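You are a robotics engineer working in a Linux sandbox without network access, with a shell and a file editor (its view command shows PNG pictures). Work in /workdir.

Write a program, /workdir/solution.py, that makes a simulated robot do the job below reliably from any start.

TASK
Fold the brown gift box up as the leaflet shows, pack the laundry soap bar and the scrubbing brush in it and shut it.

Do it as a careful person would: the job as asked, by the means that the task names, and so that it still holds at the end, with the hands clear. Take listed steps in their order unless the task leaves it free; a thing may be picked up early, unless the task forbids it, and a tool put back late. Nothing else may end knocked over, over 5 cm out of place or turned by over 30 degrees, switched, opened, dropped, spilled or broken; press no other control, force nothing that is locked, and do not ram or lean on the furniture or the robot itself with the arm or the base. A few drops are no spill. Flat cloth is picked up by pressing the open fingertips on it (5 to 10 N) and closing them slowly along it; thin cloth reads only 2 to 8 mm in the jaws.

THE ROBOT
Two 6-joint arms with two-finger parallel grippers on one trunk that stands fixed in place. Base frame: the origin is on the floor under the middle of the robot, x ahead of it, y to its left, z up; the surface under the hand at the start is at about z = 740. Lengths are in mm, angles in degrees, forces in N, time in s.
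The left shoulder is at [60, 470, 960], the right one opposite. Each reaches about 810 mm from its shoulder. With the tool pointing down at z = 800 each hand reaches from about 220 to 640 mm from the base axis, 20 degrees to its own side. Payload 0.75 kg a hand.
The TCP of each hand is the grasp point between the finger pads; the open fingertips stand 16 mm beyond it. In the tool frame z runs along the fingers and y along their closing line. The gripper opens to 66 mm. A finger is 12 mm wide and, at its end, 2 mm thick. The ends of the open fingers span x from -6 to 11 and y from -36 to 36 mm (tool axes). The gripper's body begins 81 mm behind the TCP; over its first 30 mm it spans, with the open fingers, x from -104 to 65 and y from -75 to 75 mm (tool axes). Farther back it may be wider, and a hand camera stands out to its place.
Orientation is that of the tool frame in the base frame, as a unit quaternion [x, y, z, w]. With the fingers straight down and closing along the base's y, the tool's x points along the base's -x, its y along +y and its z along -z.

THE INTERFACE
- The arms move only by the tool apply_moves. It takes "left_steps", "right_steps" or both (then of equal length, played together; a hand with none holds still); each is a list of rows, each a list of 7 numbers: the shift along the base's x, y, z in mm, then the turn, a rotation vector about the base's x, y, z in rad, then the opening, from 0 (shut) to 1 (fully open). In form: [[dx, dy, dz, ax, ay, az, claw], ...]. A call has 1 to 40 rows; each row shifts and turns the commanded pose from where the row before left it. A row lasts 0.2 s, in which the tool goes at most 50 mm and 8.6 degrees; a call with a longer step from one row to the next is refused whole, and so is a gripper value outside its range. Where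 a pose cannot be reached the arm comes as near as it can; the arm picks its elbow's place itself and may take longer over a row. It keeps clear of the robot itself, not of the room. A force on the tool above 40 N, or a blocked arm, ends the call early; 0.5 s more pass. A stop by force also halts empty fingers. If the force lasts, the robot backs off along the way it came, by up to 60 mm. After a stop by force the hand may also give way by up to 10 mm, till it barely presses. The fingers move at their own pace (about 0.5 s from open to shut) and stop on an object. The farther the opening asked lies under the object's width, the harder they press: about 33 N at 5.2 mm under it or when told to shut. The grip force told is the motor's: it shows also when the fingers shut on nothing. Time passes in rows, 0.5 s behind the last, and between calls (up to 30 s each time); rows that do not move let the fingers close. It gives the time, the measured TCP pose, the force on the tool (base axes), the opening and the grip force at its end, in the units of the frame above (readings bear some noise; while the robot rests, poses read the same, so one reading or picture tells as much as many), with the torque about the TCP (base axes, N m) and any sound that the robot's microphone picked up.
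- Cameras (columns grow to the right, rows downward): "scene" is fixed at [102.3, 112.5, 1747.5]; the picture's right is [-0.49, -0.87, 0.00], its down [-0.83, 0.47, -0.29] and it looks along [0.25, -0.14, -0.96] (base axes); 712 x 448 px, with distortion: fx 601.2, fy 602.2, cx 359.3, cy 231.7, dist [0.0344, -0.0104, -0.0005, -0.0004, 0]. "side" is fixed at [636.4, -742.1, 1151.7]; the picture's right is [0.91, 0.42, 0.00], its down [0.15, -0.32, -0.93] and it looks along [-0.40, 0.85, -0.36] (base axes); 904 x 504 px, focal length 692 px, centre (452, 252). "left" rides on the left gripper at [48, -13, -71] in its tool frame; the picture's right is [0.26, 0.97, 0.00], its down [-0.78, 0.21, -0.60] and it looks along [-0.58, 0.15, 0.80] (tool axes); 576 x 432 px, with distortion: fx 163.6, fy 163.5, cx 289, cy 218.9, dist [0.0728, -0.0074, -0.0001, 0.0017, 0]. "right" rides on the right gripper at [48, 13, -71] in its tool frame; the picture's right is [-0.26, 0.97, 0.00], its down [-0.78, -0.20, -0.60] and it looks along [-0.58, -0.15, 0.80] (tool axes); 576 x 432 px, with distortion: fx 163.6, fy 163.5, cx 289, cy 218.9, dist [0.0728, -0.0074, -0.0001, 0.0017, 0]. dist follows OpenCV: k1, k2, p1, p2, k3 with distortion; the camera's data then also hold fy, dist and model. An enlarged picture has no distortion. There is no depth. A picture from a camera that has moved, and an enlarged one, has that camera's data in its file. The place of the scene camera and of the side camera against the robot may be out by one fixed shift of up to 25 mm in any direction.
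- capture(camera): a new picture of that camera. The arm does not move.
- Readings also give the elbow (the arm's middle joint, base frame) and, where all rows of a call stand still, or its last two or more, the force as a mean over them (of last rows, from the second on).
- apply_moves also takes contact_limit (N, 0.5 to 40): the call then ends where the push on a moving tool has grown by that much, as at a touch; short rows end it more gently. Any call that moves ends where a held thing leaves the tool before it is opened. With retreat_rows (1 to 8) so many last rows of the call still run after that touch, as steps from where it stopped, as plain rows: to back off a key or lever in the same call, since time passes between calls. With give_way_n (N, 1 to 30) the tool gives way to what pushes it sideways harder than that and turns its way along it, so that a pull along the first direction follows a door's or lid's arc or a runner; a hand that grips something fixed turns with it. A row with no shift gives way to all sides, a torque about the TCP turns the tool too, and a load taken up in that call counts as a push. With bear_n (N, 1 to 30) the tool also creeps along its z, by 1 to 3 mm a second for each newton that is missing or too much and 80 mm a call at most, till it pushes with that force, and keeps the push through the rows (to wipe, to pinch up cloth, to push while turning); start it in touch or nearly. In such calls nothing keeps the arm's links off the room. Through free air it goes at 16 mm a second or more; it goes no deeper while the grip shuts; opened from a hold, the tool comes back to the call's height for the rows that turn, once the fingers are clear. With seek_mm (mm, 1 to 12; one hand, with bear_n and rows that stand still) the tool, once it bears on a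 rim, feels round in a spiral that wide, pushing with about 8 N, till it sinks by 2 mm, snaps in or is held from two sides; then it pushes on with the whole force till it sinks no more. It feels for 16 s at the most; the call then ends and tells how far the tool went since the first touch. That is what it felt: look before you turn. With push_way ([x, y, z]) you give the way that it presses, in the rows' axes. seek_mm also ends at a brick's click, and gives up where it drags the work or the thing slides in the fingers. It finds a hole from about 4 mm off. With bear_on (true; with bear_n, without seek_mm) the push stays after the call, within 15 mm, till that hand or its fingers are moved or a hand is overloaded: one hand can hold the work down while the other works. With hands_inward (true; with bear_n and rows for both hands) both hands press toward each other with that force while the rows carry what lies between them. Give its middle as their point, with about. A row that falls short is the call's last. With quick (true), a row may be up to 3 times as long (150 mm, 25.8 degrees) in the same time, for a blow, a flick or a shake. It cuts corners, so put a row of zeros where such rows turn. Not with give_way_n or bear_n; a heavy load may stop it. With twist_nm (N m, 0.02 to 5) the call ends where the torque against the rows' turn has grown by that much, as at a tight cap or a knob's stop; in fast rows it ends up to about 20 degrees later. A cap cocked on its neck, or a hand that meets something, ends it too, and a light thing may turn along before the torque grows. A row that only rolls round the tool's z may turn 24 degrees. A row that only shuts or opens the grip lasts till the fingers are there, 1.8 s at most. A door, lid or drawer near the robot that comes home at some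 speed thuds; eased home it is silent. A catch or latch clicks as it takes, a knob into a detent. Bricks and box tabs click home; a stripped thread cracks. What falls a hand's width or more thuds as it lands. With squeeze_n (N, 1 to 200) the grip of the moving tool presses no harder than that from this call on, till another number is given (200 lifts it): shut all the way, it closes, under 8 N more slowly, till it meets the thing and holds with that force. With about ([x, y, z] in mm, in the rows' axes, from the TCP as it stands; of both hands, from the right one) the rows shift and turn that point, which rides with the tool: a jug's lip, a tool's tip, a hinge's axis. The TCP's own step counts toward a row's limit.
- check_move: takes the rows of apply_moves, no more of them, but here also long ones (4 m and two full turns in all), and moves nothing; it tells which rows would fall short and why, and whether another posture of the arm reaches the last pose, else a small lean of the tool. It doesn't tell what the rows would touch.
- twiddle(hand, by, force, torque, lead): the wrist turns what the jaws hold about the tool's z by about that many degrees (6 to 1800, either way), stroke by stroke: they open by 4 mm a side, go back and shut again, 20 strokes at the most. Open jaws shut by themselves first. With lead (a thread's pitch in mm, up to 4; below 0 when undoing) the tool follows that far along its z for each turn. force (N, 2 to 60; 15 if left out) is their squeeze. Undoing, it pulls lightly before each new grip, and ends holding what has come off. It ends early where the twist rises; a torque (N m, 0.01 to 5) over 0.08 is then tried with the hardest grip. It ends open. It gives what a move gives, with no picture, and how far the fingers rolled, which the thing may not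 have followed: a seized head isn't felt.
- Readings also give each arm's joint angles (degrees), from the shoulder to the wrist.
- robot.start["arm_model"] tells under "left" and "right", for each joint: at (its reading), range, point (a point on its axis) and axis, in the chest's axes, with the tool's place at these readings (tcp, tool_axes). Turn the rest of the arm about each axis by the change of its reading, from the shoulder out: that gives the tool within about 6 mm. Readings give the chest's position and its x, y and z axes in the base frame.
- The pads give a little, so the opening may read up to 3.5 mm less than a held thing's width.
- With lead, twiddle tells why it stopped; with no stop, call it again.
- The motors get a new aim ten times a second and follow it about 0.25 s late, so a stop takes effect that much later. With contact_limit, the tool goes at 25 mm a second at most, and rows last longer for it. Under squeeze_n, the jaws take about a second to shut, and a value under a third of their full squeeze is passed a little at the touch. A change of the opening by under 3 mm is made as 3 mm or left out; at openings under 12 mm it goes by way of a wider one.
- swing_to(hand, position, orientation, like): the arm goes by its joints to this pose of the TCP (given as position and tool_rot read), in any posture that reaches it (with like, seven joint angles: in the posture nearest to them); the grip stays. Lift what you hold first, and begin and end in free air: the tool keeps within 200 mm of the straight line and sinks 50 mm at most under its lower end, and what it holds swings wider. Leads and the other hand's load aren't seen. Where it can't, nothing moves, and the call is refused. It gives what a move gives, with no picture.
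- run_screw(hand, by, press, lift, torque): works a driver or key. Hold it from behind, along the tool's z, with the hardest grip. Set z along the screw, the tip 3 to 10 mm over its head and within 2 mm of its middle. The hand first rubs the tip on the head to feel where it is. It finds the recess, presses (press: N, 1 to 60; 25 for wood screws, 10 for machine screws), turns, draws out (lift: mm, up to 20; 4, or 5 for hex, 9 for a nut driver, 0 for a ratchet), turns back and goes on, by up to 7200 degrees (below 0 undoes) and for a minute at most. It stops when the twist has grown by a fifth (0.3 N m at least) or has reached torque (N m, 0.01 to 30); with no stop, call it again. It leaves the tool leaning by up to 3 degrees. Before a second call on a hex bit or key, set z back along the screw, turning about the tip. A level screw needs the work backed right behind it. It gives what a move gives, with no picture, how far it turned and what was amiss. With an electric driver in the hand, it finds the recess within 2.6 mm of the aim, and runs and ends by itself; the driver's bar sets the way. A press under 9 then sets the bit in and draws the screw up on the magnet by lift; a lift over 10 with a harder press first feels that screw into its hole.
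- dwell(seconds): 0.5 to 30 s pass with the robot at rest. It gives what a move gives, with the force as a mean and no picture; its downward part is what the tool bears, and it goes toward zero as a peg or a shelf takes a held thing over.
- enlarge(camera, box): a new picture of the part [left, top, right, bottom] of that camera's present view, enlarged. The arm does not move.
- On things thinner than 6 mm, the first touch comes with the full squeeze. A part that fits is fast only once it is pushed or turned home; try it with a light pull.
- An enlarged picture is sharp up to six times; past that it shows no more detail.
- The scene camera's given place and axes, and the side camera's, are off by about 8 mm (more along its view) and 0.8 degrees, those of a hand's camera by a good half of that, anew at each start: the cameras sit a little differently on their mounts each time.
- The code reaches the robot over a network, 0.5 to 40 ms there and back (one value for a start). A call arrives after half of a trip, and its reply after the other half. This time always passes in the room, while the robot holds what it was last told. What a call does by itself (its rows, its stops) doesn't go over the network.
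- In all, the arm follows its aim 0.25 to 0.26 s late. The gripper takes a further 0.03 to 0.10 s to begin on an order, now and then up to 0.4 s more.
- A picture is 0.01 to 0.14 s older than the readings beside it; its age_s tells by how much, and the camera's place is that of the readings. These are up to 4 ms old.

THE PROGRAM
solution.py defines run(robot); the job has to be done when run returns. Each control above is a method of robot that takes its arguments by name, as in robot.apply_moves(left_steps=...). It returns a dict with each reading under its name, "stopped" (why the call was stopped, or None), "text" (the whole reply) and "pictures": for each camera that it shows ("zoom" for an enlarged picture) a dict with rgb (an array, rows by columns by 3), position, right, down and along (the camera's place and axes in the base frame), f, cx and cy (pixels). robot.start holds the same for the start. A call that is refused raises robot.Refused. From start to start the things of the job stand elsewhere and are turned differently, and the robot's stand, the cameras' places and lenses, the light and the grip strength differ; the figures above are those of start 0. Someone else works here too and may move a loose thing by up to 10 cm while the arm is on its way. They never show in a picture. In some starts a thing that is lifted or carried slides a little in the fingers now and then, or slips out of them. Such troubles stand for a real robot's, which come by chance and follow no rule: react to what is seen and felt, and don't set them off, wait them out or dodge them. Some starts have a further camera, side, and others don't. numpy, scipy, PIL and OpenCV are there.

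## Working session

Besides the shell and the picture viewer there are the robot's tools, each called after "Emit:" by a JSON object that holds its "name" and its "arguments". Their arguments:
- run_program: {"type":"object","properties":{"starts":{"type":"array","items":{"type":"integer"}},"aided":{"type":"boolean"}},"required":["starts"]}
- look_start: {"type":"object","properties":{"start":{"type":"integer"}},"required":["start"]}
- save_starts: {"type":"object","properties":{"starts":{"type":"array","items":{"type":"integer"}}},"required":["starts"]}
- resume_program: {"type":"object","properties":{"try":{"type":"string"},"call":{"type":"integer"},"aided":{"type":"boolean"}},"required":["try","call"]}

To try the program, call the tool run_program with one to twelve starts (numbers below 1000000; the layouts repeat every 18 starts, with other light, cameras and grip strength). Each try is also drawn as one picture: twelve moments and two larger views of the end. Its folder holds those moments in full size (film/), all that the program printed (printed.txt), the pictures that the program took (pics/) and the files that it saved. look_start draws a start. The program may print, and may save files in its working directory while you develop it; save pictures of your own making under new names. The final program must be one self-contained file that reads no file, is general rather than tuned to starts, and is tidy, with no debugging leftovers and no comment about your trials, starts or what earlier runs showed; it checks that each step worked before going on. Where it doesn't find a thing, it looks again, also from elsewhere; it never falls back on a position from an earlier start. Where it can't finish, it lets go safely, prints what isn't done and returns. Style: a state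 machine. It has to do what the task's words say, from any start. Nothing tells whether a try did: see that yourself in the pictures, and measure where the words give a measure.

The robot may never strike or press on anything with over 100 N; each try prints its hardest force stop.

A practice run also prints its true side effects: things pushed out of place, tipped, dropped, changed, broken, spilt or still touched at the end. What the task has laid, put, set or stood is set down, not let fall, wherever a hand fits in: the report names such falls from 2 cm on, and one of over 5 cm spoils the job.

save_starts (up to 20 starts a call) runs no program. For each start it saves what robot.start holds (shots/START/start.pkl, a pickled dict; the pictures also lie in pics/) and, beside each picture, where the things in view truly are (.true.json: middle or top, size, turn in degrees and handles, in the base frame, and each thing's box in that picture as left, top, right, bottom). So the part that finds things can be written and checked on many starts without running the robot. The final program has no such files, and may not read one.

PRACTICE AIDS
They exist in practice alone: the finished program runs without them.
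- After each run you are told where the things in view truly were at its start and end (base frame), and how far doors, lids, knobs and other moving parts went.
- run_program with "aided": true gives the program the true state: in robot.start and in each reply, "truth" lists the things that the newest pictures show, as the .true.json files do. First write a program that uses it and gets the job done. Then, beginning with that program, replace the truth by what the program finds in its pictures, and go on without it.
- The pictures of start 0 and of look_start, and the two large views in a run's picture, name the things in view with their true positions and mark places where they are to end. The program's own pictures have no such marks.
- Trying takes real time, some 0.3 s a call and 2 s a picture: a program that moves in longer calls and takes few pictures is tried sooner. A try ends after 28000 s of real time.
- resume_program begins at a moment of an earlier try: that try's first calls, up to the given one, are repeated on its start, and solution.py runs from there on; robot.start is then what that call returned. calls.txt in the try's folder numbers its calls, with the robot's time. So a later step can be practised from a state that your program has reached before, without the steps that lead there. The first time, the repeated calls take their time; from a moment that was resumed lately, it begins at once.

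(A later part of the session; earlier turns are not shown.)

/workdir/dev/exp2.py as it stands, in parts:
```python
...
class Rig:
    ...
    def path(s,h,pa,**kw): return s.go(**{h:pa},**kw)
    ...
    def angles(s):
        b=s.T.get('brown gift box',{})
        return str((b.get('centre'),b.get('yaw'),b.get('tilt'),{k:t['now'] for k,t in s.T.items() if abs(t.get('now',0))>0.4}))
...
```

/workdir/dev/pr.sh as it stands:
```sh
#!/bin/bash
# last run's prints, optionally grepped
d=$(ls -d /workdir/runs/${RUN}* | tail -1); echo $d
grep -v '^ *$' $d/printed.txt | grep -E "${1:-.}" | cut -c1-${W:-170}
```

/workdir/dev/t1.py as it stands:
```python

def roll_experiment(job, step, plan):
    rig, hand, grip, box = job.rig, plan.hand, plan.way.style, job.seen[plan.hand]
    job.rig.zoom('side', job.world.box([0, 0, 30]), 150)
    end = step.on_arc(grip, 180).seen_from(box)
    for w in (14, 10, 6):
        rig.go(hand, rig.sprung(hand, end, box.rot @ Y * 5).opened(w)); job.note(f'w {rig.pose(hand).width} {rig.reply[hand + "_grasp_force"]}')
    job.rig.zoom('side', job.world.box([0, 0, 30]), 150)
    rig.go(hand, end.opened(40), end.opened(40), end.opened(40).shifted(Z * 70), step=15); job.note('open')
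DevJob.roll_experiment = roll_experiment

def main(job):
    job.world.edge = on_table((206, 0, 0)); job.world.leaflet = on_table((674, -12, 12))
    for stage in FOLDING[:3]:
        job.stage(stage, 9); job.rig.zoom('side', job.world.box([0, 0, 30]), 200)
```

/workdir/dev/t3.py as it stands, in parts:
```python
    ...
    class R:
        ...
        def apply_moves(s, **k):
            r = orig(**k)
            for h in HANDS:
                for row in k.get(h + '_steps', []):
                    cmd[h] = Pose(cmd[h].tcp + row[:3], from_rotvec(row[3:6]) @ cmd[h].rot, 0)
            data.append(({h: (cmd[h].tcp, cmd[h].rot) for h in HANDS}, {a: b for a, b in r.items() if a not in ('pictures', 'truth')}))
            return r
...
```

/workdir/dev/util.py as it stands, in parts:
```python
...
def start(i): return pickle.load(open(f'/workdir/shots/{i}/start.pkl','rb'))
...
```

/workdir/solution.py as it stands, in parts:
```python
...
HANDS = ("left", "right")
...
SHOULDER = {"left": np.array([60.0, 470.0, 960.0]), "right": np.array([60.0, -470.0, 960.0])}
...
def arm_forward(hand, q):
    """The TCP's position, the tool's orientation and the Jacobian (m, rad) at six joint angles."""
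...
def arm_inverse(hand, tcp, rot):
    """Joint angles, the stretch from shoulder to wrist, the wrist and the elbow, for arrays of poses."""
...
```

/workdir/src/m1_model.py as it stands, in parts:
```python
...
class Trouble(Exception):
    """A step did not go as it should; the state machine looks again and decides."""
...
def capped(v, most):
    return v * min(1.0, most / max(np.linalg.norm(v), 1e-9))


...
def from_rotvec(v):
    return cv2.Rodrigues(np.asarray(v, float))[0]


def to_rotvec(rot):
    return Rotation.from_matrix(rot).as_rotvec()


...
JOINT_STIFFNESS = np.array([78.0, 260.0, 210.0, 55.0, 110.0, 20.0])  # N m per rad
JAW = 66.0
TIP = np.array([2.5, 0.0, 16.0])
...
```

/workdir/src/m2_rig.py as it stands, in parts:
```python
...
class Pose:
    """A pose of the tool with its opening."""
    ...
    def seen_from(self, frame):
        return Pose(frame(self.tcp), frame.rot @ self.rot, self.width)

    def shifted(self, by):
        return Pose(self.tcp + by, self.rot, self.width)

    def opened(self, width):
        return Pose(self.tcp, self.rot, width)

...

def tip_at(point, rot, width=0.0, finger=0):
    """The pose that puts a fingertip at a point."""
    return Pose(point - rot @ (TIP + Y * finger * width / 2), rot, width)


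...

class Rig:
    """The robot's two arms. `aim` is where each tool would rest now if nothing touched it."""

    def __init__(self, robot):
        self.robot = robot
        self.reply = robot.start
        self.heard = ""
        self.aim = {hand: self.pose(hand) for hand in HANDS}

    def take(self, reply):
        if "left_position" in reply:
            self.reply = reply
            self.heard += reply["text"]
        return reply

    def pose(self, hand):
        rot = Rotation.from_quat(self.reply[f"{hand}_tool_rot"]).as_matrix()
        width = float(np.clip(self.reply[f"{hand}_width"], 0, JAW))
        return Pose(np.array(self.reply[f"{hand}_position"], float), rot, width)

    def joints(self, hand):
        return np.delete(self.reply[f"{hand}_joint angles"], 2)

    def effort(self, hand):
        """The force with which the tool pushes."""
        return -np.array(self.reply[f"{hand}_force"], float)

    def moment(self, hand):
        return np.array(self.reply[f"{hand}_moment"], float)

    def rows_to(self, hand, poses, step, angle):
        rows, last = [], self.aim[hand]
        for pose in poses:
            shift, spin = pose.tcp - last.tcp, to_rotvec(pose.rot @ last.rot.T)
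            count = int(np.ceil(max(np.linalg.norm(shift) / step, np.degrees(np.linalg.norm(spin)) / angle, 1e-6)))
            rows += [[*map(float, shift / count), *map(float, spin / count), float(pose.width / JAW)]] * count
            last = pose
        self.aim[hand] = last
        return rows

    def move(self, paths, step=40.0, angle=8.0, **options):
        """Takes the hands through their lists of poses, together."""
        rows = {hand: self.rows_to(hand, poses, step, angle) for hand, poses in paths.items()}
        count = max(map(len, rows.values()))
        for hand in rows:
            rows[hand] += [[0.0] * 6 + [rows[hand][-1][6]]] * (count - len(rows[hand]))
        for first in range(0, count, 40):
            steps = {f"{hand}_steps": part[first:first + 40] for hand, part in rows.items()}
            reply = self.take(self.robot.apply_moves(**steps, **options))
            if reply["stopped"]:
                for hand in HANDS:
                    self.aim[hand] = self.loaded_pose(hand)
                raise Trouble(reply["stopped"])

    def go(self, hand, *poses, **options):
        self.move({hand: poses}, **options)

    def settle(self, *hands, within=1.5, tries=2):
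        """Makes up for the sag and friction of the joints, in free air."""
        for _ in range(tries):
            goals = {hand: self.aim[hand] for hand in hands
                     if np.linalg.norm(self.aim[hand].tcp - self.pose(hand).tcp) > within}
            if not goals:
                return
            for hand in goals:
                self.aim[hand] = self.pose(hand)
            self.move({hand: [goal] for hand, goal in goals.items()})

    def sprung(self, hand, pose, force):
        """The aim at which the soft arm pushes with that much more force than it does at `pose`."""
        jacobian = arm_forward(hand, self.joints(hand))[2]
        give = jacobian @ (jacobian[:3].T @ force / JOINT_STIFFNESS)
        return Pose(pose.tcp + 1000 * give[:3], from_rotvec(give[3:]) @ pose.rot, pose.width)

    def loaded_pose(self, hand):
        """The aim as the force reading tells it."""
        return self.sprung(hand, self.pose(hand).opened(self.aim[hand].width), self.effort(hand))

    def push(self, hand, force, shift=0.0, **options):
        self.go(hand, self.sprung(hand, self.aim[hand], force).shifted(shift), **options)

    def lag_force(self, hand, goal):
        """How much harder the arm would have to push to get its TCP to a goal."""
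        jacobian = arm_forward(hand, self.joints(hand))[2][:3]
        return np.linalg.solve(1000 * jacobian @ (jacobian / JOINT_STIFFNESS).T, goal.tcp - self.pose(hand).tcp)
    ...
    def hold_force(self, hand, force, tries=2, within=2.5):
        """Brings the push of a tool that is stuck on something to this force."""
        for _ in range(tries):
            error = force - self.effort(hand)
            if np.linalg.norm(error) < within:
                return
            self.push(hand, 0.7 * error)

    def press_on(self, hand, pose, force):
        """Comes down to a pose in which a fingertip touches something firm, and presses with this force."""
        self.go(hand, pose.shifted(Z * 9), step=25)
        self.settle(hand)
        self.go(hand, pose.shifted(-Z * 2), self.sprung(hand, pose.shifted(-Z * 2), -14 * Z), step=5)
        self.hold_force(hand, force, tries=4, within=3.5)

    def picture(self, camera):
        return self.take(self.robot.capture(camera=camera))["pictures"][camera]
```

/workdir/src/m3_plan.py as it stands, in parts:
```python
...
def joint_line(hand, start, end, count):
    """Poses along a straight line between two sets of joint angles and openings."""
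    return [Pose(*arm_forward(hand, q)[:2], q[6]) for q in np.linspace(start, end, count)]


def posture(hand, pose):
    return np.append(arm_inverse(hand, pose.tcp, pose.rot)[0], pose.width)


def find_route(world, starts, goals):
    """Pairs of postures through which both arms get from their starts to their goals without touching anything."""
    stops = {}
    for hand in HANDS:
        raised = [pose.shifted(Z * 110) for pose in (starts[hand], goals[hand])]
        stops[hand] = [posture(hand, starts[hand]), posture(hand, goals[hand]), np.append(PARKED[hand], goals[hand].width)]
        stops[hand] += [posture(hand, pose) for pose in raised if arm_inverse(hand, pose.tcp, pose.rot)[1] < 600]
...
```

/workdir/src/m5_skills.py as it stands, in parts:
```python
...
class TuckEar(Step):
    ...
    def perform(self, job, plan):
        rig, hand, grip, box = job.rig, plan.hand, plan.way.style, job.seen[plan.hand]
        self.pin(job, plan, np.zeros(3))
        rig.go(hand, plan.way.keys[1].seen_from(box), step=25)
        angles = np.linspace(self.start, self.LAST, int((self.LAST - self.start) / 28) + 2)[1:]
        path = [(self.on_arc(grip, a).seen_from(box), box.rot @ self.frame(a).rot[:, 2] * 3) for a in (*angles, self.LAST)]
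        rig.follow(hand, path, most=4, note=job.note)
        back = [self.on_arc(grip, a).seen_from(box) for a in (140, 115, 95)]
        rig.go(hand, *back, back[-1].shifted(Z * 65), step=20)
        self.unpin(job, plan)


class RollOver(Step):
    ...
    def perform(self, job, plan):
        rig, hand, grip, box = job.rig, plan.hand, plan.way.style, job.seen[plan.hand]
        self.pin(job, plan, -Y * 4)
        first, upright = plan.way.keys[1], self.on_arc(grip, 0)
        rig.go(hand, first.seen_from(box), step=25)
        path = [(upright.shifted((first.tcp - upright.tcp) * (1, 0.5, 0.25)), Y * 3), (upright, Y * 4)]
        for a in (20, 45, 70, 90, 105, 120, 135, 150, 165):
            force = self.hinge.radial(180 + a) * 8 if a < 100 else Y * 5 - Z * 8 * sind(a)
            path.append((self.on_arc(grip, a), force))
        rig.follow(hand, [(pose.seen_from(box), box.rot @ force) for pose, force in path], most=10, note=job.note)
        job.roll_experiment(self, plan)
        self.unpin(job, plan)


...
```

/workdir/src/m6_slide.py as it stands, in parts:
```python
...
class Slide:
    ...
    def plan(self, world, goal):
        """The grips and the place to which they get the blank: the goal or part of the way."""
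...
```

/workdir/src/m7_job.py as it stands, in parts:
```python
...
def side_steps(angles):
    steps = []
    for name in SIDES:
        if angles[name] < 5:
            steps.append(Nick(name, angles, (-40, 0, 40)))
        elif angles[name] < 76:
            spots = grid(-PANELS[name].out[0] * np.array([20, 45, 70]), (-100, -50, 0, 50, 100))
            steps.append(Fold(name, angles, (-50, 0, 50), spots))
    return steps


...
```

```bash
cd /workdir; cat > dev/id4.py <<'E'
import pickle,sys,glob; sys.path.insert(0,'/workdir')
from solution import *
np.set_printoptions(precision=2,suppress=True,linewidth=200)
def load(run,h):
    D=pickle.load(open(f'/workdir/runs/{run}/id.pkl','rb')); Q=[];C=[];T=[];QJ=[]
    for cmd,r in D:
        q=arm_inverse(h,np.array(r[h+'_position']),Rotation.from_quat(r[h+'_tool_rot']).as_matrix())[0]; qc=arm_inverse(h,*cmd[h])[0]
        J=arm_forward(h,q)[2]; T.append(-J.T@np.r_[r[h+'_force'],r[h+'_moment']]); Q.append(q); C.append(qc); QJ.append(np.delete(r[h+'_joint angles'],2))
    return map(np.array,(Q,C,T,QJ))
def feats(h,q):
    tcp,rot,J=arm_forward(h,q)
    # torques of unit weights at the elbow, wrist, 100 mm along tool z, and tool x
    _,_,wrist,elbow=arm_inverse(h,tcp,rot); sh=SHOULDER[h]
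    axes=J[3:].T; piv=np.array([sh,sh,elbow,wrist,wrist,wrist])
    def tq(p,n): 
        t=np.einsum('ij,ij->i',np.cross((p-piv)/1000,Z),axes); t[n:]=0; return t
    return np.array([tq(elbow,2),tq(wrist,3),tq(wrist+rot[:,2]*100,6),tq(wrist+rot[:,0]*100,6)-tq(wrist,6)]).T
if __name__=='__main__':
  for run in ('035_start15','035_start3'):
    for h in HANDS:
        Q,C,T,QJ=load(run,h); E=np.radians(C-Q); G=np.array([feats(h,q) for q in Q])
        print(run,h,'joint reading - IK',(QJ-Q).mean(0),(QJ-Q).std(0))
        dq=np.diff(Q,axis=0,prepend=Q[:1])
        for j in range(6):
            A=np.c_[T[:,j],G[:,j],np.ones(len(Q))]
            x=np.linalg.lstsq(A,E[:,j],rcond=1e-4)[0]
            mv=abs(dq[:,j])>0.15; B=np.c_[np.sign(dq[:,j]),G[:,j].sum(1),np.ones(len(Q))][mv]; y=np.linalg.lstsq(B,T[mv,j],rcond=1e-4)[0]
            print(j,'kp %.0f'%(1/x[0]),'sag deg',np.degrees(x[1:]),'res deg %.3f'%np.degrees((A@x-E[:,j]).std()),'err std %.2f'%np.degrees(E[:,j].std()),'| fric,g,bias',y,'res %.2f'%(B@y-T[mv,j]).std())
E
python3 dev/id4.py
```

```text
035_start15 left joint reading - IK [ 0.    0.08 -0.09  0.    0.01 -0.04] [0.04 0.04 0.06 0.09 0.08 0.1 ]
0 kp 256 sag deg [ 0.    0.    0.    0.   -0.09] res deg 0.475 err std 0.48 | fric,g,bias [0.03 0.   0.04] res 0.25
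1 kp 326 sag deg [-8.23 10.56 -0.66  3.74  2.77] res deg 0.720 err std 0.86 | fric,g,bias [0.17 0.27 0.04] res 0.50
2 kp 208 sag deg [-0.   -4.62  6.28 -7.53  0.31] res deg 0.615 err std 0.87 | fric,g,bias [1.41 0.62 0.2 ] res 0.65
3 kp 49 sag deg [ 0.   -0.   25.09 10.9   0.11] res deg 1.348 err std 1.53 | fric,g,bias [0.04 0.03 0.01] res 0.14
4 kp -1451 sag deg [ 0.    0.    2.97 10.08 -1.15] res deg 0.991 err std 1.16 | fric,g,bias [-0.27  0.91  0.02] res 0.88
5 kp -6 sag deg [ 0.    0.   -0.   10.91 -0.53] res deg 1.634 err std 1.70 | fric,g,bias [0.   0.05 0.  ] res 0.03
035_start15 right joint reading - IK [-0.    0.09 -0.1  -0.01  0.01 -0.04] [0.04 0.05 0.08 0.07 0.09 0.08]
0 kp 2566 sag deg [0.   0.   0.   0.   0.04] res deg 0.308 err std 0.31 | fric,g,bias [0.07 0.   0.06] res 0.51
1 kp -797 sag deg [16.33 -4.37 -7.99  3.54 -3.46] res deg 0.847 err std 0.91 | fric,g,bias [ 0.07 -0.03 -0.36] res 0.51
2 kp 213 sag deg [  0.    -9.62  -2.09 -10.22  -2.73] res deg 0.745 err std 1.07 | fric,g,bias [1.65 1.57 0.84] res 0.56
3 kp -147 sag deg [ 0.    0.   14.09 10.11 -0.01] res deg 0.780 err std 1.11 | fric,g,bias [-0.    0.27 -0.01] res 0.11
4 kp -380 sag deg [-0.    0.   12.52 13.77 -0.97] res deg 0.854 err std 1.18 | fric,g,bias [-0.83  2.41  0.02] res 0.97
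5 kp -8 sag deg [0.   0.   0.   0.47 0.18] res deg 1.073 err std 1.09 | fric,g,bias [-0.   -0.16  0.  ] res 0.03
035_start3 left joint reading - IK [ 0.    0.09 -0.1   0.01  0.01 -0.06] [0.04 0.04 0.07 0.09 0.07 0.1 ]
0 kp 399 sag deg [0.   0.   0.   0.   0.07] res deg 0.453 err std 0.46 | fric,g,bias [ 0.07  0.   -0.01] res 0.32
1 kp 857 sag deg [25.94 -8.92 -7.51  4.51 -2.42] res deg 0.823 err std 0.94 | fric,g,bias [0.13 0.65 0.43] res 0.57
2 kp 157 sag deg [-0.   -5.14 12.66 -7.99  2.38] res deg 0.686 err std 1.09 | fric,g,bias [ 1.54 -1.22 -0.77] res 0.82
3 kp -100 sag deg [ 0.    0.   58.09  9.46  0.23] res deg 1.334 err std 1.77 | fric,g,bias [ 0.   -0.18  0.  ] res 0.12
4 kp -141 sag deg [  0.     0.   -13.83  11.61  -1.56] res deg 1.117 err std 1.39 | fric,g,bias [-0.42  0.47  0.05] res 0.95
5 kp -8 sag deg [ -0.     0.    -0.   -17.17   0.06] res deg 1.878 err std 1.92 | fric,g,bias [ 0.   -0.23  0.  ] res 0.04
035_start3 right joint reading - IK [-0.    0.09 -0.1  -0.    0.   -0.05] [0.04 0.05 0.08 0.09 0.1  0.09]
0 kp 994 sag deg [0.   0.   0.   0.   0.17] res deg 0.282 err std 0.28 | fric,g,bias [0.03 0.   0.04] res 0.46
1 kp 579 sag deg [ 9.34 -2.53 -2.99  4.96 -1.24] res deg 0.812 err std 0.88 | fric,g,bias [ 0.03 -0.18 -0.51] res 0.47
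2 kp 251 sag deg [  0.     4.77   1.57 -11.68   1.53] res deg 0.678 err std 1.07 | fric,g,bias [1.58 0.74 0.48] res 0.73
3 kp -115 sag deg [ 0.    0.   20.58 11.96  0.09] res deg 0.776 err std 1.14 | fric,g,bias [-0.02  0.24  0.  ] res 0.13
4 kp -652 sag deg [-0.    0.    4.38 13.7  -0.81] res deg 0.940 err std 1.26 | fric,g,bias [-0.64  0.88  0.16] res 1.01
5 kp -9 sag deg [ -0.     0.     0.   -14.3   -0.23] res deg 1.078 err std 1.16 | fric,g,bias [-0.    0.23 -0.  ] res 0.03
```

```bash
cd /workdir; cat > dev/id5.py <<'E'
from id4 import *
run=sys.argv[1]; h=sys.argv[2]
Q,C,T,QJ=load(run,h); D=pickle.load(open(f'/workdir/runs/{run}/id.pkl','rb'))
dC=np.diff(C,axis=0,prepend=C[:1])
for i in range(int(sys.argv[3]),int(sys.argv[4])):
    print(i,'dC',dC[i].round(1),'err',(C-Q)[i].round(1),'tau',T[i].round(1),'xyz',(D[i][0][h][0]-D[i][1][h+'_position']).round(0))
E
cd dev; python3 id5.py 035_start15 left 0 26;  python3 id5.py 035_start15 left 105 122
```

```text
0 dC [0. 0. 0. 0. 0. 0.] err [-0.9 -0.4  0.5  3.6 -1.6 -3.8] tau [-0.  -0.3  1.7  0.   0.9  0.1] xyz [ 4. -2.  3.]
1 dC [-1.2 -1.3  3.1  1.5 -1.6 -2.6] err [-0.7 -0.4  0.6  3.5 -1.7 -3.9] tau [-0.3 -0.3  1.6 -0.1  0.8  0.1] xyz [ 3. -2.  2.]
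2 dC [ 1.2  2.  -4.2 -1.7  2.   2.8] err [-0.4  0.8 -0.3  3.2 -1.1 -3.4] tau [ 0.1 -0.6 -2.   0.1 -0.8 -0. ] xyz [ 2. -4. -3.]
3 dC [-0.  -1.2  1.5  0.1 -0.3 -0.2] err [-0.5 -0.5  0.8  3.3 -1.4 -3.6] tau [ 0.2  0.1  2.1 -0.   1.1 -0. ] xyz [ 0. -2.  2.]
4 dC [ 17.9   8.4 -15.6 -24.5  60.5 -37.1] err [-0.2  1.2 -0.8  0.3 -0.1 -0.3] tau [ 0.3 -0.3 -1.6 -0.1 -0.7  0. ] xyz [ 1. -2. -5.]
5 dC [-1.5  0.9 -1.9 -0.9  0.8 -1.4] err [-0.2  1.2 -0.9  0.1 -0.1  0. ] tau [-0.  -0.3 -1.7 -0.4 -0.8 -0. ] xyz [ 2. -2. -5.]
6 dC [ 1.4  0.2  1.1  0.8 -1.1  1.4] err [-0.1  1.2  0.   0.5 -0.7  0.5] tau [-0.4  0.5  0.6  0.  -0.1  0. ] xyz [-1. -0. -9.]
7 dC [-0.  -1.   0.4 -0.   0.5 -0.1] err [-0.1  0.3 -0.2  0.5 -0.   0.2] tau [-0.5  0.3  1.8  0.   1.1  0. ] xyz [-1. -1. -2.]
8 dC [ -16.9  -15.1   27.3  -13.1  -38.5 -188.2] err [ 0.1 -0.6  1.5 -1.6 -3.   1.3] tau [-0.3 -0.2  1.3  0.   0.8 -0. ] xyz [ 2. -0. -2.]
9 dC [-0.3 -1.7  2.5 -0.4 -0.8  0.2] err [-0.  -0.7  1.6 -1.6 -3.1  1.6] tau [-0.5  0.2  1.7  0.   0.8 -0. ] xyz [ 2. -0. -3.]
10 dC [ 0.9  2.1 -1.9  0.2  0.   0.8] err [ 0.3  0.5  0.6 -1.4 -2.9  1.7] tau [ 0.1 -0.2 -1.7 -0.2 -1.1  0. ] xyz [ 4. -4. -6.]
11 dC [-0.3 -0.3 -0.   0.   0.2 -0.4] err [ 0.   0.2  0.7 -1.4 -2.8  1.4] tau [ 0.2 -0.1 -1.  -0.1 -0.5 -0. ] xyz [ 4. -3. -4.]
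12 dC [  0.3  -2.7   0.1  59.  -28.3 107.2] err [ 0.4  0.2 -0.5 -0.5 -0.4  1. ] tau [ 0.2 -0.4  0.9  0.   0.4  0.1] xyz [ 1. -3.  1.]
13 dC [-0.1 -3.6  3.2 -0.5  0.4  0.4] err [ 0.2  0.4 -0.3 -0.7 -0.   0.5] tau [ 0.2 -0.7  0.9 -0.   0.7  0. ] xyz [ 0. -1. -2.]
14 dC [-0.6  4.6 -3.9  1.3 -0.4 -1.8] err [ 0.1  1.6 -1.5 -0.8 -0.4  0.8] tau [-0.3  0.3 -1.   0.1 -0.7  0. ] xyz [ 6. -5. -3.]
15 dC [ 0.6 -0.9  1.3  0.2 -0.6  0.3] err [ 0.5  0.6 -0.5 -0.8 -0.5  0.9] tau [ 0.1 -0.4  1.  -0.1  0.4  0. ] xyz [ 1. -3. -2.]
16 dC [ 10.9  -4.    7.4 -39.    8.1  20.6] err [ 0.5  0.7 -0.2 -1.2 -0.5  1.5] tau [-0.1 -0.1  1.5 -0.1  0.8 -0.1] xyz [ 0. -2. -3.]
17 dC [ 0.1 -1.5 -1.3  0.3  2.8 -0.3] err [ 0.5  0.6 -1.  -0.9 -0.2  1.2] tau [ 0.1 -1.  -0.9  0.  -0.1  0. ] xyz [ 3. -6.  1.]
18 dC [-0.4  2.4  1.2 -0.3 -3.6  0. ] err [ 0.2  1.9 -0.2 -1.3 -0.7  1.5] tau [-0.   0.7  0.6 -0.   0.  -0. ] xyz [ 1.  1. -9.]
19 dC [ 0.9 -0.4  0.2 -0.3  0.2  1.2] err [ 0.4  1.3 -0.3 -1.2 -0.2  1.5] tau [ 0.   0.3  1.2 -0.   0.7 -0. ] xyz [-0. -0. -6.]
20 dC [0. 0. 0. 0. 0. 0.] err [ 0.4  1.3 -0.3 -1.2 -0.2  1.5] tau [ 0.2  0.4  1.1  0.   0.6 -0. ] xyz [-0. -0. -6.]
21 dC [  6.1  -4.4   1.4  -8.2  -6.  114.8] err [-0.8  0.2  0.5  2.5 -2.2 -3.1] tau [ 0.2 -0.3  1.1  0.   0.6 -0.1] xyz [ 1. -2. -2.]
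22 dC [ 0.9 -1.3  1.3 -0.7  0.2  1.4] err [-0.7  0.2  0.6  2.1 -2.  -2.6] tau [-0.2 -0.3  1.1  0.   0.8  0. ] xyz [-0. -1. -3.]
23 dC [-1.   1.4 -2.2  1.1  0.6 -2. ] err [-0.9  1.1 -0.1  2.  -1.9 -2.4] tau [ 0.2 -0.2 -1.4  0.  -0.7  0. ] xyz [ 3. -3. -4.]
24 dC [ 0.7  0.3  0.7 -1.  -0.9  1.7] err [-0.5  1.1  0.6  2.  -2.5 -2.4] tau [-0.1  0.8  0.3 -0.1 -0.2 -0. ] xyz [-1. -1. -7.]
25 dC [-11.5   3.7  -8.3   0.8  38.4 -26.2] err [-0.7  1.4 -0.5  0.6 -1.1 -0.7] tau [ 0.2 -0.3 -1.6 -0.1 -0.7 -0. ] xyz [ 3. -2. -6.]
105 dC [   6.8    5.4  -18.6   15.9   14.  -279.9] err [-0.3 -0.8  1.3  0.4 -2.6 -0.5] tau [ 0.3 -0.8 -2.2  0.  -1.3 -0.1] xyz [ 2. -2. -1.]
106 dC [ 1.5  0.4 -2.7  0.4  2.4  1.3] err [-0.2 -0.7  1.1  0.6 -2.4 -0.1] tau [ 0.1 -0.7 -2.2  0.  -1.4  0. ] xyz [ 2. -3. -1.]
107 dC [-1.3  0.9  1.3 -0.3 -2.2 -1.1] err [-0.4 -0.8  2.1  0.3 -3.1 -0.5] tau [ 0.1  1.1  0.8 -0.  -0.1 -0. ] xyz [ 2.  1. -5.]
108 dC [ 0.  -1.1  1.4  0.  -0.3  0. ] err [-0.3 -1.9  2.1  0.4 -3.  -0.4] tau [-0.2  0.1  1.7 -0.1  1.2 -0. ] xyz [ 2. -1.  4.]
109 dC [  1.1 -13.4  37.5  -7.1 -12.5 228. ] err [-0.   1.6 -1.1 -0.1 -0.4  0.8] tau [ 0.4 -0.1 -1.3  0.1 -0.9 -0. ] xyz [ 3. -4. -6.]
110 dC [ 1.1  2.6 -2.3  0.5 -0.3  0.9] err [ 0.   1.4 -1.2  0.3 -0.2  0.2] tau [-0.1 -0.1 -1.3 -0.1 -0.9  0. ] xyz [ 2. -5. -5.]
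111 dC [-1.9 -3.6  3.2 -0.9  0.1 -1.4] err [-0.3  0.1 -0.2 -0.1 -0.2 -0.2] tau [-0.  -0.1  1.6  0.   1.1 -0. ] xyz [ 2. -0. -0.]
112 dC [ 0.4  0.4 -0.6  0.2  0.3  0.2] err [ 0.1  0.5 -0.9  0.1  0.2  0.1] tau [-0.1 -0.3  0.1 -0.1  0.3  0. ] xyz [ 2. -4. -0.]
113 dC [ -5.9  -2.1  -3.2  12.4  -6.5 -50.8] err [ 0.1 -0.1 -1.  -0.6 -0.1  0.4] tau [-0.  -1.3 -0.6  0.   0.1  0. ] xyz [ 6. -5.  4.]
114 dC [-1.2 -1.9  0.9 -0.3  1.  -0.9] err [ 0.2  0.  -0.4 -0.7  0.3  0.2] tau [ 0.1 -0.2  1.9 -0.1  1.5 -0. ] xyz [ 2. -0.  1.]
115 dC [ 2.1  2.8 -0.7  0.6 -2.2  1.7] err [ 0.4  1.5 -1.1 -0.5 -0.2  0.8] tau [-0.3  0.2 -0.7 -0.  -0.7  0. ] xyz [ 2. -4. -6.]
116 dC [-0.8 -1.5  0.1 -0.2  1.4 -0.6] err [ 0.2  0.1 -1.  -0.7  0.4  0.4] tau [-0.2 -0.6  0.8 -0.2  1.  -0. ] xyz [ 4. -3.  2.]
117 dC [-10.   -7.2   9.4  13.5  11.2 112.7] err [-1.  -0.4  0.8  1.3 -1.1 -1.2] tau [ 0.  -0.1  1.  -0.1  0.8  0. ] xyz [ 0.  0. -1.]
118 dC [-0.  -3.9  3.2 -0.   0.6  0.2] err [-0.7 -0.2  0.8  1.  -0.9 -1. ] tau [ 0.2 -0.1  1.3 -0.1  1.1  0. ] xyz [-0.  0. -2.]
119 dC [ 1.3  3.2 -3.2  0.6 -0.3  1. ] err [-0.5  0.8 -0.1  1.2 -1.2 -0.9] tau [-0.3 -0.3 -1.4  0.1 -0.8  0. ] xyz [ 2. -4. -4.]
120 dC [-1.7  0.9 -0.2 -0.8 -0.2 -1.4] err [-0.9  0.8 -0.1  0.8 -1.3 -1.3] tau [-0.3 -0.3 -1.7 -0.1 -1.1 -0. ] xyz [ 4. -2. -5.]
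121 dC [  -0.9   23.3  -32.9  -25.1    7.2 -263.2] err [-0.  -0.4  0.8 -0.2 -2.5 -0.3] tau [ 0.3 -0.1 -1.8 -0.1 -1.2  0. ] xyz [ 3. -2. -3.]
```

```bash
cd /workdir/dev; cat > id6.py <<'E'
from id4 import *
from scipy.optimize import least_squares
for run in ('035_start15','035_start3'):
  for h in HANDS:
    Q,C,T,QJ=load(run,h); D=pickle.load(open(f'/workdir/runs/{run}/id.pkl','rb'))
    s0=pickle.load(open(f'/workdir/shots/{run[9:]}/start.pkl','rb'))
    P=np.array([d[0][h][0] for d in D]); R=np.array([d[0][h][1] for d in D]); G=np.array([feats(h,q) for q in Q])
    dC=np.diff(C,axis=0,prepend=C[:1]); small=(abs(dC).max(1)<8); small[0]=False
    def cmd(x): return arm_inverse(h,P+x[:3],R@from_rotvec(np.radians(x[3:6])))[0]
    def sag(x):
        k=np.array([0,1,x[10],x[11],x[12],x[13]])
        return (G@x[6:10])*k
    def res(x):
        c=cmd(x)+sag(x); d=abs(x[14:20])
        pred=np.clip(np.roll(Q,1,0),c-d,c+d)
        return np.r_[(pred-Q)[small].ravel(),0.01*(x[10:14]-[1.2,5,5,10]),0.003*x[6:10]]
    x0=np.r_[np.zeros(6),0,0,1,0,1.2,5,5,10,0.2,0.5,0.4,0.2,0.2,0.2]
    r=least_squares(res,x0,loss='soft_l1',f_scale=0.15); x=r.x
    print(run,h,'offset',x[:6],'mass',x[6:10],'k',x[10:14],'dead',abs(x[14:20]))
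    print('   res',res(x)[:-8].reshape(-1,6).std(0),'sag mean',sag(x).mean(0),'std',sag(x).std(0))
    R0=Rotation.from_quat(s0[h+'_tool_rot']).as_matrix(); print('   start cmd quat',Rotation.from_matrix(R0@from_rotvec(np.radians(x[3:6]))).as_quat().round(3)*100, np.array(s0[h+'_tool_rot'])*100, s0[h+'_position'])
    E=cmd(x)+sag(x)-Q
    print('   big-move |err|',abs(E[~small]).mean(0),' tau vs err: kp',[round(np.polyfit(np.radians(E[:,j]),T[:,j],1)[0]) for j in range(6)],'corr',[round(np.corrcoef(E[:,j],T[:,j])[0,1],2) for j in range(6)])
E
timeout 250 python3 id6.py
```

```text
035_start15 left offset [-0.06  0.09  8.55  0.94 -0.68  0.02] mass [ 0.66 -2.25 -0.72  0.2 ] k [ 0.24  4.    0.27 21.06] dead [0.18 0.72 0.49 0.15 0.3  0.26]
   res [0.11 0.16 0.17 0.16 0.17 0.22] sag mean [ 0.    1.04  0.16 -0.   -0.    0.02] std [0.   0.23 0.02 0.07 0.01 0.13]
   start cmd quat [  0.3 100.   -0.1   0.2] [  0.3 100.    0.7  -0.4] [338.3, 100.5, 993.6]
   big-move |err| [0.18 0.65 0.42 0.23 0.26 0.32]  tau vs err: kp [15, 11, 154, 4, -42, 1] corr [np.float64(0.19), np.float64(0.22), np.float64(0.87), np.float64(0.12), np.float64(-0.25), np.float64(0.22)]
035_start15 right offset [ 1.3  -0.03  7.94 -0.65 -0.75 -0.09] mass [ 1.73 -2.61 -1.23  0.22] k [ 0.11  3.62  0.55 15.05] dead [0.13 0.97 0.53 0.19 0.29 0.17]
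   res [0.07 0.14 0.26 0.09 0.21 0.14] sag mean [0.   1.57 0.12 0.01 0.   0.01] std [0.   0.09 0.01 0.11 0.02 0.07]
   start cmd quat [ -0.2 100.    0.2   0.2] [ -0.1 100.   -0.4  -0.5] [349.4, -227.9, 1009.6]
   big-move |err| [0.12 0.81 0.35 0.17 0.25 0.17]  tau vs err: kp [27, 0, 152, 2, -99, -1] corr [np.float64(0.13), np.float64(0.01), np.float64(0.8), np.float64(0.04), np.float64(-0.44), np.float64(-0.08)]
035_start3 left offset [ 0.34  0.12 11.08  1.06 -0.69 -0.04] mass [-5.84  1.49 -1.83  0.14] k [ 2.03  3.84 -0.23 24.46] dead [0.16 0.85 0.6  0.2  0.27 0.22]
   res [0.11 0.17 0.19 0.1  0.17 0.2 ] sag mean [0.   1.3  0.18 0.02 0.   0.01] std [0.   0.29 0.08 0.11 0.01 0.07]
   start cmd quat [  0.2 100.   -0.2   0. ] [  0.2 100.    0.7  -0.6] [342.5, 78.7, 966.7]
   big-move |err| [0.13 0.78 0.45 0.14 0.26 0.24]  tau vs err: kp [30, 2, 146, 5, -63, 1] corr [np.float64(0.29), np.float64(0.05), np.float64(0.86), np.float64(0.11), np.float64(-0.34), np.float64(0.1)]
035_start3 right offset [ 1.1  -1.28  6.16  0.72 -0.66  0.12] mass [ 2.46 -1.37 -2.29  0.2 ] k [ 0.36  1.84  3.14 19.73] dead [0.11 0.96 0.5  0.19 0.3  0.19]
   res [0.12 0.15 0.3  0.13 0.21 0.17] sag mean [ 0.    1.26  0.36 -0.04  0.02  0.  ] std [0.   0.08 0.02 0.1  0.13 0.1 ]
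   start cmd quat [  0.2 100.    0.5  -0.4] [  0.1 100.    1.1  -1. ] [278.7, -758.4, 1009.0]
   big-move |err| [0.13 0.82 0.33 0.17 0.2  0.19]  tau vs err: kp [33, 3, 138, 1, -85, -1] corr [np.float64(0.19), np.float64(0.06), np.float64(0.74), np.float64(0.04), np.float64(-0.4), np.float64(-0.11)]
```

```bash
cd /workdir/dev; cat > id7.py <<'E'
from id4 import *
from scipy.optimize import least_squares
out={}
for run in ('035_start15','035_start3'):
  for h in HANDS:
    Q,C,T,QJ=load(run,h); D=pickle.load(open(f'/workdir/runs/{run}/id.pkl','rb'))
    P=np.array([d[0][h][0] for d in D]); R=np.array([d[0][h][1] for d in D]); G=np.array([feats(h,q) for q in Q])
    F=-np.array([d[1][h+'_force'] for d in D]); M=-np.array([d[1][h+'_moment'] for d in D]); J=np.array([arm_forward(h,q)[2] for q in Q])
    dC=np.diff(C,axis=0,prepend=C[:1]); small=(abs(dC).max(1)<8); small[0]=False
    def cmd(x): return arm_inverse(h,P+x[:3],R@from_rotvec(np.radians(x[3:6])))[0]
    def sag(x): return np.c_[0*G[:,0,0],G[:,1,:3]@x[6:9],G[:,2,1]*x[9],G[:,3:,3]*x[10:13]]
    def res(x):
        c=cmd(x)+sag(x); d=abs(x[13:19])
        return np.r_[(np.clip(np.roll(Q,1,0),c-d,c+d)-Q)[small].ravel(),0.003*x[6:13]]
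    x=least_squares(res,np.r_[np.zeros(13),0.2,0.5,0.4,0.2,0.2,0.2],loss='soft_l1',f_scale=0.15).x
    E=np.radians(cmd(x)+sag(x)-Q); print(run,h,x,'M std',M.std(0),'F std',F.std(0))
    for name,mapf in (('pinv3',lambda j:np.linalg.pinv(j[:3].T)),('inv6',lambda j:np.linalg.inv(j.T)[:3]),('damp.1',lambda j:(np.linalg.inv(j@j.T+0.01*np.eye(6))@j)[:3]),('damp.3',lambda j:(np.linalg.inv(j@j.T+0.09*np.eye(6))@j)[:3])):
        A=np.array([mapf(j)*e for j,e in zip(J,E)]).reshape(-1,6); k=np.linalg.lstsq(A,F.ravel(),rcond=None)[0]
        print('   ',name,k.round(0),'res %.2f'%(A@k-F.ravel()).std())
    out[run,h]=(Q,E,F,M,J,small,dC)
pickle.dump(out,open('/tmp/id7.pkl','wb'))
E
timeout 250 python3 id7.py
```

```text
035_start15 left [-0.18  0.17  8.6   0.93 -0.67  0.03  1.12 -3.57  0.35 -0.53  0.63 -0.34  5.02  0.18  0.73  0.49 -0.16 -0.3   0.24] M std [0.1  0.11 0.06] F std [3.76 3.33 1.99]
    pinv3 [ 33.  56. 191. 102.  18.  -0.] res 1.82
    inv6 [14. 75. 58. -2. 18. -2.] res 1.33
    damp.1 [ 10.  95. 100.  -9.  34.   5.] res 1.30
    damp.3 [ 18. 182. 333.   3.  89.  18.] res 1.63
035_start15 right [ 1.22 -0.09  8.14 -0.65 -0.76 -0.1   4.24 -5.26  0.12 -0.33  0.01  0.65  3.41  0.13  0.98  0.52  0.2  -0.29  0.17] M std [0.11 0.08 0.05] F std [4.1  5.69 1.74]
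    pinv3 [ 50.  81. 250.   2. 109.  -0.] res 2.42
    inv6 [ 37.  89.  27. 125.   3. -27.] res 1.80
    damp.1 [ 24. 121.  71.  76.  38. -11.] res 1.91
    damp.3 [  5. 187. 465. -80. 115.  20.] res 2.47
035_start3 left [ 0.32  0.16 11.15  1.07 -0.68 -0.05 -3.4  -1.29 -0.17 -0.72 -1.49 -0.27  4.37  0.16  0.85  0.57  0.3   0.27  0.22] M std [0.09 0.11 0.05] F std [4.42 3.36 1.74]
    pinv3 [ 45.  62. 213.  35.  96.   0.] res 1.81
    inv6 [32. 79. 46. 24. 10. -3.] res 1.42
    damp.1 [33. 98. 84. 25. 21. -4.] res 1.41
    damp.3 [ 58. 170. 346. -30.  76. -16.] res 1.69
035_start3 right [ 1.01 -1.37  6.52  0.71 -0.65  0.12 -2.21  2.89 -4.43 -1.29 -0.09 -0.22  4.16  0.11  0.96  0.5   0.22  0.26  0.19] M std [0.1  0.1  0.06] F std [4.56 4.8  1.73]
    pinv3 [ 60.  76. 293. 122. 220.   0.] res 2.18
    inv6 [  2.  98.  27.  25. -19.  17.] res 1.87
    damp.1 [  4. 120.  71.  -5.   1.  20.] res 1.99
    damp.3 [   6.  181.  431. -147.   72.   17.] res 2.35
```

```bash
cd /workdir
python3 - <<'E'
import re
s=open('src/m2_rig.py').read()
a=s.index('class Rig:'); b=s.index('    def go(self')
s=s[:a]+'''class Rig:
    """The robot's two arms.

    `aim` is where each tool would rest now if nothing touched it. What is `sent` differs from that by the joints'
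    sag, and by their friction, which makes each joint trail in the direction of its `lead`.
    """

    def __init__(self, robot):
        self.robot = robot
        self.reply = robot.start
        self.heard = ""
        self.aim = {hand: self.pose(hand) for hand in HANDS}
        self.lead = {hand: np.zeros(6) for hand in HANDS}
        self.sent = {hand: self.command(hand) for hand in HANDS}

    def take(self, reply):
        if "left_position" in reply:
            self.reply = reply
            self.heard += reply["text"]
        return reply

    def pose(self, hand):
        rot = Rotation.from_quat(self.reply[f"{hand}_tool_rot"]).as_matrix()
        width = float(np.clip(self.reply[f"{hand}_width"], 0, JAW))
        return Pose(np.array(self.reply[f"{hand}_position"], float), rot, width)

    def joints(self, hand):
        return np.delete(self.reply[f"{hand}_joint angles"], 2)

    def effort(self, hand):
        """The force with which the tool pushes."""
        return -np.array(self.reply[f"{hand}_force"], float)

    def moment(self, hand):
        return np.array(self.reply[f"{hand}_moment"], float)

    def command(self, hand):
        return posed(hand, posture(hand, self.aim[hand]) + np.append(JOINT_PLAY * self.lead[hand] - JOINT_SAG, 0))

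    def next_row(self, hand):
        """The row that takes the command as near to the aim as one row can."""
        last, goal = self.sent[hand], self.command(hand)
        shift, spin = capped(goal.tcp - last.tcp, 49.5), capped(to_rotvec(goal.rot @ last.rot.T), np.radians(8.5))
        self.sent[hand] = Pose(last.tcp + shift, from_rotvec(spin) @ last.rot, goal.width)
        return [*map(float, shift), *map(float, spin), float(np.clip(goal.width / JAW, 0, 1))]

    def rows_to(self, hand, poses, step, angle):
        rows = []
        for pose in poses:
            start = self.aim[hand]
            shift, spin = pose.tcp - start.tcp, to_rotvec(pose.rot @ start.rot.T)
            count = int(np.ceil(max(np.linalg.norm(shift) / step, np.degrees(np.linalg.norm(spin)) / angle, 1e-6)))
            for share in np.linspace(0, 1, count + 1)[1:]:
                before = posture(hand, self.aim[hand])
                self.aim[hand] = Pose(start.tcp + shift * share, from_rotvec(spin * share) @ start.rot, pose.width)
                self.lead[hand] = np.clip(self.lead[hand] + 25 * (posture(hand, self.aim[hand]) - before)[:6], -1, 1)
                rows.append(self.next_row(hand))
        while max(map(abs, (row := self.next_row(hand))[:6])) > 1e-4:
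            rows.append(row)
        return rows

    def move(self, paths, step=40.0, angle=8.0, **options):
        """Takes the hands through their lists of poses, together."""
        rows = {hand: self.rows_to(hand, poses, step, angle) for hand, poses in paths.items()}
        count = max(map(len, rows.values()))
        for hand in rows:
            rows[hand] += [[0.0] * 6 + [rows[hand][-1][6]]] * (count - len(rows[hand]))
        for first in range(0, count, 40):
            steps = {f"{hand}_steps": part[first:first + 40] for hand, part in rows.items()}
            reply = self.take(self.robot.apply_moves(**steps, **options))
            if reply["stopped"]:
                for hand in rows:
                    self.sent[hand], self.lead[hand] = self.pose(hand).opened(self.aim[hand].width), np.zeros(6)
                    self.aim[hand] = posed(hand, posture(hand, self.sent[hand]) + np.append(JOINT_SAG, 0))
                raise Trouble(reply["stopped"])

'''+s[b:]
a=s.index('    def settle('); b=s.index('    def sprung(')
s=s[:a]+'''    def settle(self, *hands, within=1.5, tries=2):
        """In free air: takes the readings as the truth about the aims, and moves again where they are off."""
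        goals = {hand: self.aim[hand] for hand in hands}
        for tries_left in range(tries, -1, -1):
            for hand in hands:
                self.aim[hand] = self.pose(hand).opened(goals[hand].width)
                self.sent[hand] = self.command(hand)
            off = {hand: [goal] for hand, goal in goals.items() if np.linalg.norm(goal.tcp - self.aim[hand].tcp) > within}
            if not off or not tries_left:
                return
            self.move(off)

'''+s[b:]
a=s.index('    def loaded_pose('); b=s.index('    def push(')
s=s[:a]+s[b:]
a=s.index('    def press_on('); b=s.index('    def picture(')
s=s[:a]+'''    def touch(self, hand, pose):
        """Comes straight down to a pose, or on beyond it, until a fingertip touches something firm."""
        self.go(hand, pose.shifted(Z * 9), step=25)
        self.settle(hand, tries=0)
        free = self.effort(hand)[2]
        for depth in (1, 5, 9, 13, 17):
            self.go(hand, pose.shifted(-Z * depth), step=5)
            if free - self.effort(hand)[2] > 4.5:
                return
        raise Trouble("the finger found nothing to press on")

    def press_on(self, hand, pose, force):
        self.touch(hand, pose)
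        self.hold_force(hand, force, tries=4, within=3.5)

'''+s[b:]
s=s.replace('''def tip_at(point''','''def posture(hand, pose):
    """The joint angles and the opening for a pose."""
    return np.append(arm_inverse(hand, pose.tcp, pose.rot)[0], pose.width)


def posed(hand, q):
    return Pose(*arm_forward(hand, q)[:2], q[6])


def tip_at(point''')
open('src/m2_rig.py','w').write(s)
s=open('src/m3_plan.py').read()
s=s.replace('''    return [Pose(*arm_forward(hand, q)[:2], q[6]) for q in np.linspace(start, end, count)]


def posture(hand, pose):
    return np.append(arm_inverse(hand, pose.tcp, pose.rot)[0], pose.width)
''','''    return [posed(hand, q) for q in np.linspace(start, end, count)]
''')
open('src/m3_plan.py','w').write(s)
s=open('src/m1_model.py').read()
s=s.replace('''JAW = 66.0''','''JOINT_PLAY = np.array([0.13, 0.8, 0.47, 0.17, 0.26, 0.17])
JOINT_SAG = np.array([0.0, 1.3, 0.15, 0.0, 0.0, 0.0])
JAW = 66.0''')
open('src/m1_model.py','w').write(s)
s=open('src/m5_skills.py').read()
s=s.replace('''        rig.go(hand, plan.way.keys[1].seen_from(box), step=25)
        angles''','''        rig.go(hand, plan.way.keys[1].seen_from(box), step=25)
        rig.settle(hand, within=3, tries=1)
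        angles''')
s=s.replace('''        rig.go(hand, first.seen_from(box), step=25)
''','''        rig.go(hand, first.seen_from(box), step=25)
        rig.settle(hand, within=3, tries=1)
''')
open('src/m5_skills.py','w').write(s)
s=open('src/m7_job.py').read()
s=s.replace('''        elif angles[name] < 76:''','''        elif angles[name] < 70:''')
open('src/m7_job.py','w').write(s)
E
grep -n "loaded_pose" src/*.py dev/harness.py; dev/build.sh dev/harness.py dev/t1.py && echo ok
```

```text
ok
```

Emit:
{"name": "resume_program", "arguments": {"try": "033_start15", "call": 97, "aided": true}}

```text
start 15: the program ran to its end; ended at 120 s after 3 calls; force stops 0; side effects: none; picture: runs/036_start15/film.png
truly, at the start (base frame, mm): brown gift box middle [398.0, 58.0, 741.0], turned 38.0 degrees; laundry soap bar middle [357.0, -330.0, 754.0], turned 12.0 degrees; brown gift box inside top [397.0, 60.0, 743.0], turned 38.0 degrees; scrubbing brush middle [336.0, -225.0, 755.0], turned 8.0 degrees; brown gift box back wall middle [333.0, 141.0, 741.0], turned to -0.0 degrees (shut 90.0, open 0.0); brown gift box left back ear middle [240.0, 65.0, 741.0], turned to 0.0 degrees (shut 90.0, open 0.0); brown gift box left side middle [303.0, -16.0, 741.0], turned to 0.0 degrees (shut 90.0, open 0.0); brown gift box lid middle [271.0, 220.0, 741.0], turned to -0.0 degrees (shut 90.0, open 0.0); brown gift box right back ear middle [429.0, 213.0, 741.0], turned to 0.0 degrees (shut 90.0, open 0.0); brown gift box right side middle [493.0, 133.0, 741.0], turned to -0.0 degrees (shut 90.0, open 0.0); brown gift box left lid wing middle [184.0, 156.0, 741.0], turned to 0.0 degrees (shut 90.0, open 0.0); brown gift box left front ear middle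 [367.0, -96.0, 741.0], turned to -0.0 degrees (shut 90.0, open 0.0); brown gift box front wall middle [463.0, -24.0, 741.0], turned to -0.0 degrees (shut 90.0, open 0.0); brown gift box right lid wing middle [355.0, 290.0, 741.0], turned to 0.0 degrees (shut 90.0, open 0.0); brown gift box wall top middle [483.0, -50.0, 741.0], turned to -0.0 degrees (shut 90.0, open 0.0); brown gift box right front ear middle [556.0, 52.0, 741.0], turned to -0.0 degrees (shut 90.0, open 0.0)
truly, at the end (base frame, mm): brown gift box middle [402.0, 62.0, 742.0], turned 40.0 degrees; laundry soap bar middle [357.0, -330.0, 754.0], turned 12.0 degrees; brown gift box inside top [401.0, 63.0, 743.0], turned 40.0 degrees; scrubbing brush middle [336.0, -225.0, 755.0], turned 8.0 degrees; brown gift box right side middle [474.0, 122.0, 770.0], turned to 85.3 degrees (shut 90.0, open 0.0); brown gift box left front ear middle [384.0, -83.0, 769.0], turned to -25.5 degrees (shut 90.0, open 0.0); brown gift box left side middle [330.0, 1.0, 770.0], turned to 83.9 degrees (shut 90.0, open 0.0); brown gift box right back ear middle [424.0, 208.0, 769.0], turned to -33.5 degrees (shut 90.0, open 0.0); brown gift box back wall middle [335.0, 143.0, 741.0], turned to -0.0 degrees (shut 90.0, open 0.0); brown gift box right front ear middle [549.0, 58.0, 769.0], turned to -33.5 degrees (shut 90.0, open 0.0); brown gift box front wall middle [470.0, -19.0, 742.0], turned to 0.0 degrees (shut 90.0, open 0.0); brown gift box wall top middle [490.0, -43.0, 742.0], turned to -0.0 degrees (shut 90.0, open 0.0); brown gift box left back ear middle [256.0, 70.0, 769.0], turned to -25.5 degrees (shut 90.0, open 0.0); brown gift box inner wall middle [510.0, -67.0, 742.0], turned to -0.0 degrees (shut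 90.0, open 0.0); brown gift box lid middle [270.0, 219.0, 742.0], turned to 0.0 degrees (shut 90.0, open 0.0); brown gift box right lid wing middle [352.0, 292.0, 742.0], turned to 0.0 degrees (shut 90.0, open 0.0)
truly, parts that move: brown gift box back wall turns from 90 (shut) to 0 (open) degrees: -0 at the start, -0 to -0 on the way, -0 at the end; brown gift box left back ear turns from 90 (shut) to 0 (open) degrees: 0 at the start, -25.5 to 0 on the way, -25.5 at the end; brown gift box left side turns from 90 (shut) to 0 (open) degrees: 0 at the start, 0 to 83.9 on the way, 83.9 at the end; brown gift box lid turns from 90 (shut) to 0 (open) degrees: -0 at the start, -0 to -0 on the way, 0 at the end; brown gift box right back ear turns from 90 (shut) to 0 (open) degrees: 0 at the start, -33.5 to 0 on the way, -33.5 at the end; brown gift box right side turns from 90 (shut) to 0 (open) degrees: -0 at the start, -0 to 85.3 on the way, 85.3 at the end; brown gift box left lid wing turns from 90 (shut) to 0 (open) degrees: 0 at the start, 0 to 0 on the way, 0 at the end; brown gift box left front ear turns from 90 (shut) to 0 (open) degrees: -0 at the start, -25.5 to -0 on the way, -25.5 at the end
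```

```bash
cd /workdir; dev/pr.sh
```

```text
/workdir/runs/036_start15
Traceback (most recent call last):
  File "solution.py", line 1268, in run
    try: main(job)
         ~~~~^^^^^
  File "solution.py", line 1287, in main
    job.stage(stage, 9); job.rig.zoom('side', job.world.box([0, 0, 30]), 200)
    ~~~~~~~~~^^^^^^^^^^
  File "solution.py", line 1261, in stage
    if s.fold(stage): return
       ~~~~~~^^^^^^^
  File "solution.py", line 1194, in fold
    steps = stage(self.world.angles)
  File "solution.py", line 1130, in ear_steps
    return [TuckEar(name, angles) for name in EARS if angles[name] < 78]
                                                      ~~~~~~^^^^^^
KeyError: 'right back ear'
END t=120 #3 (402,62,40) ls=84 lfe=-25.5 lbe=-25.5 rs=85 rfe=-33.5 rbe=-33.5
```

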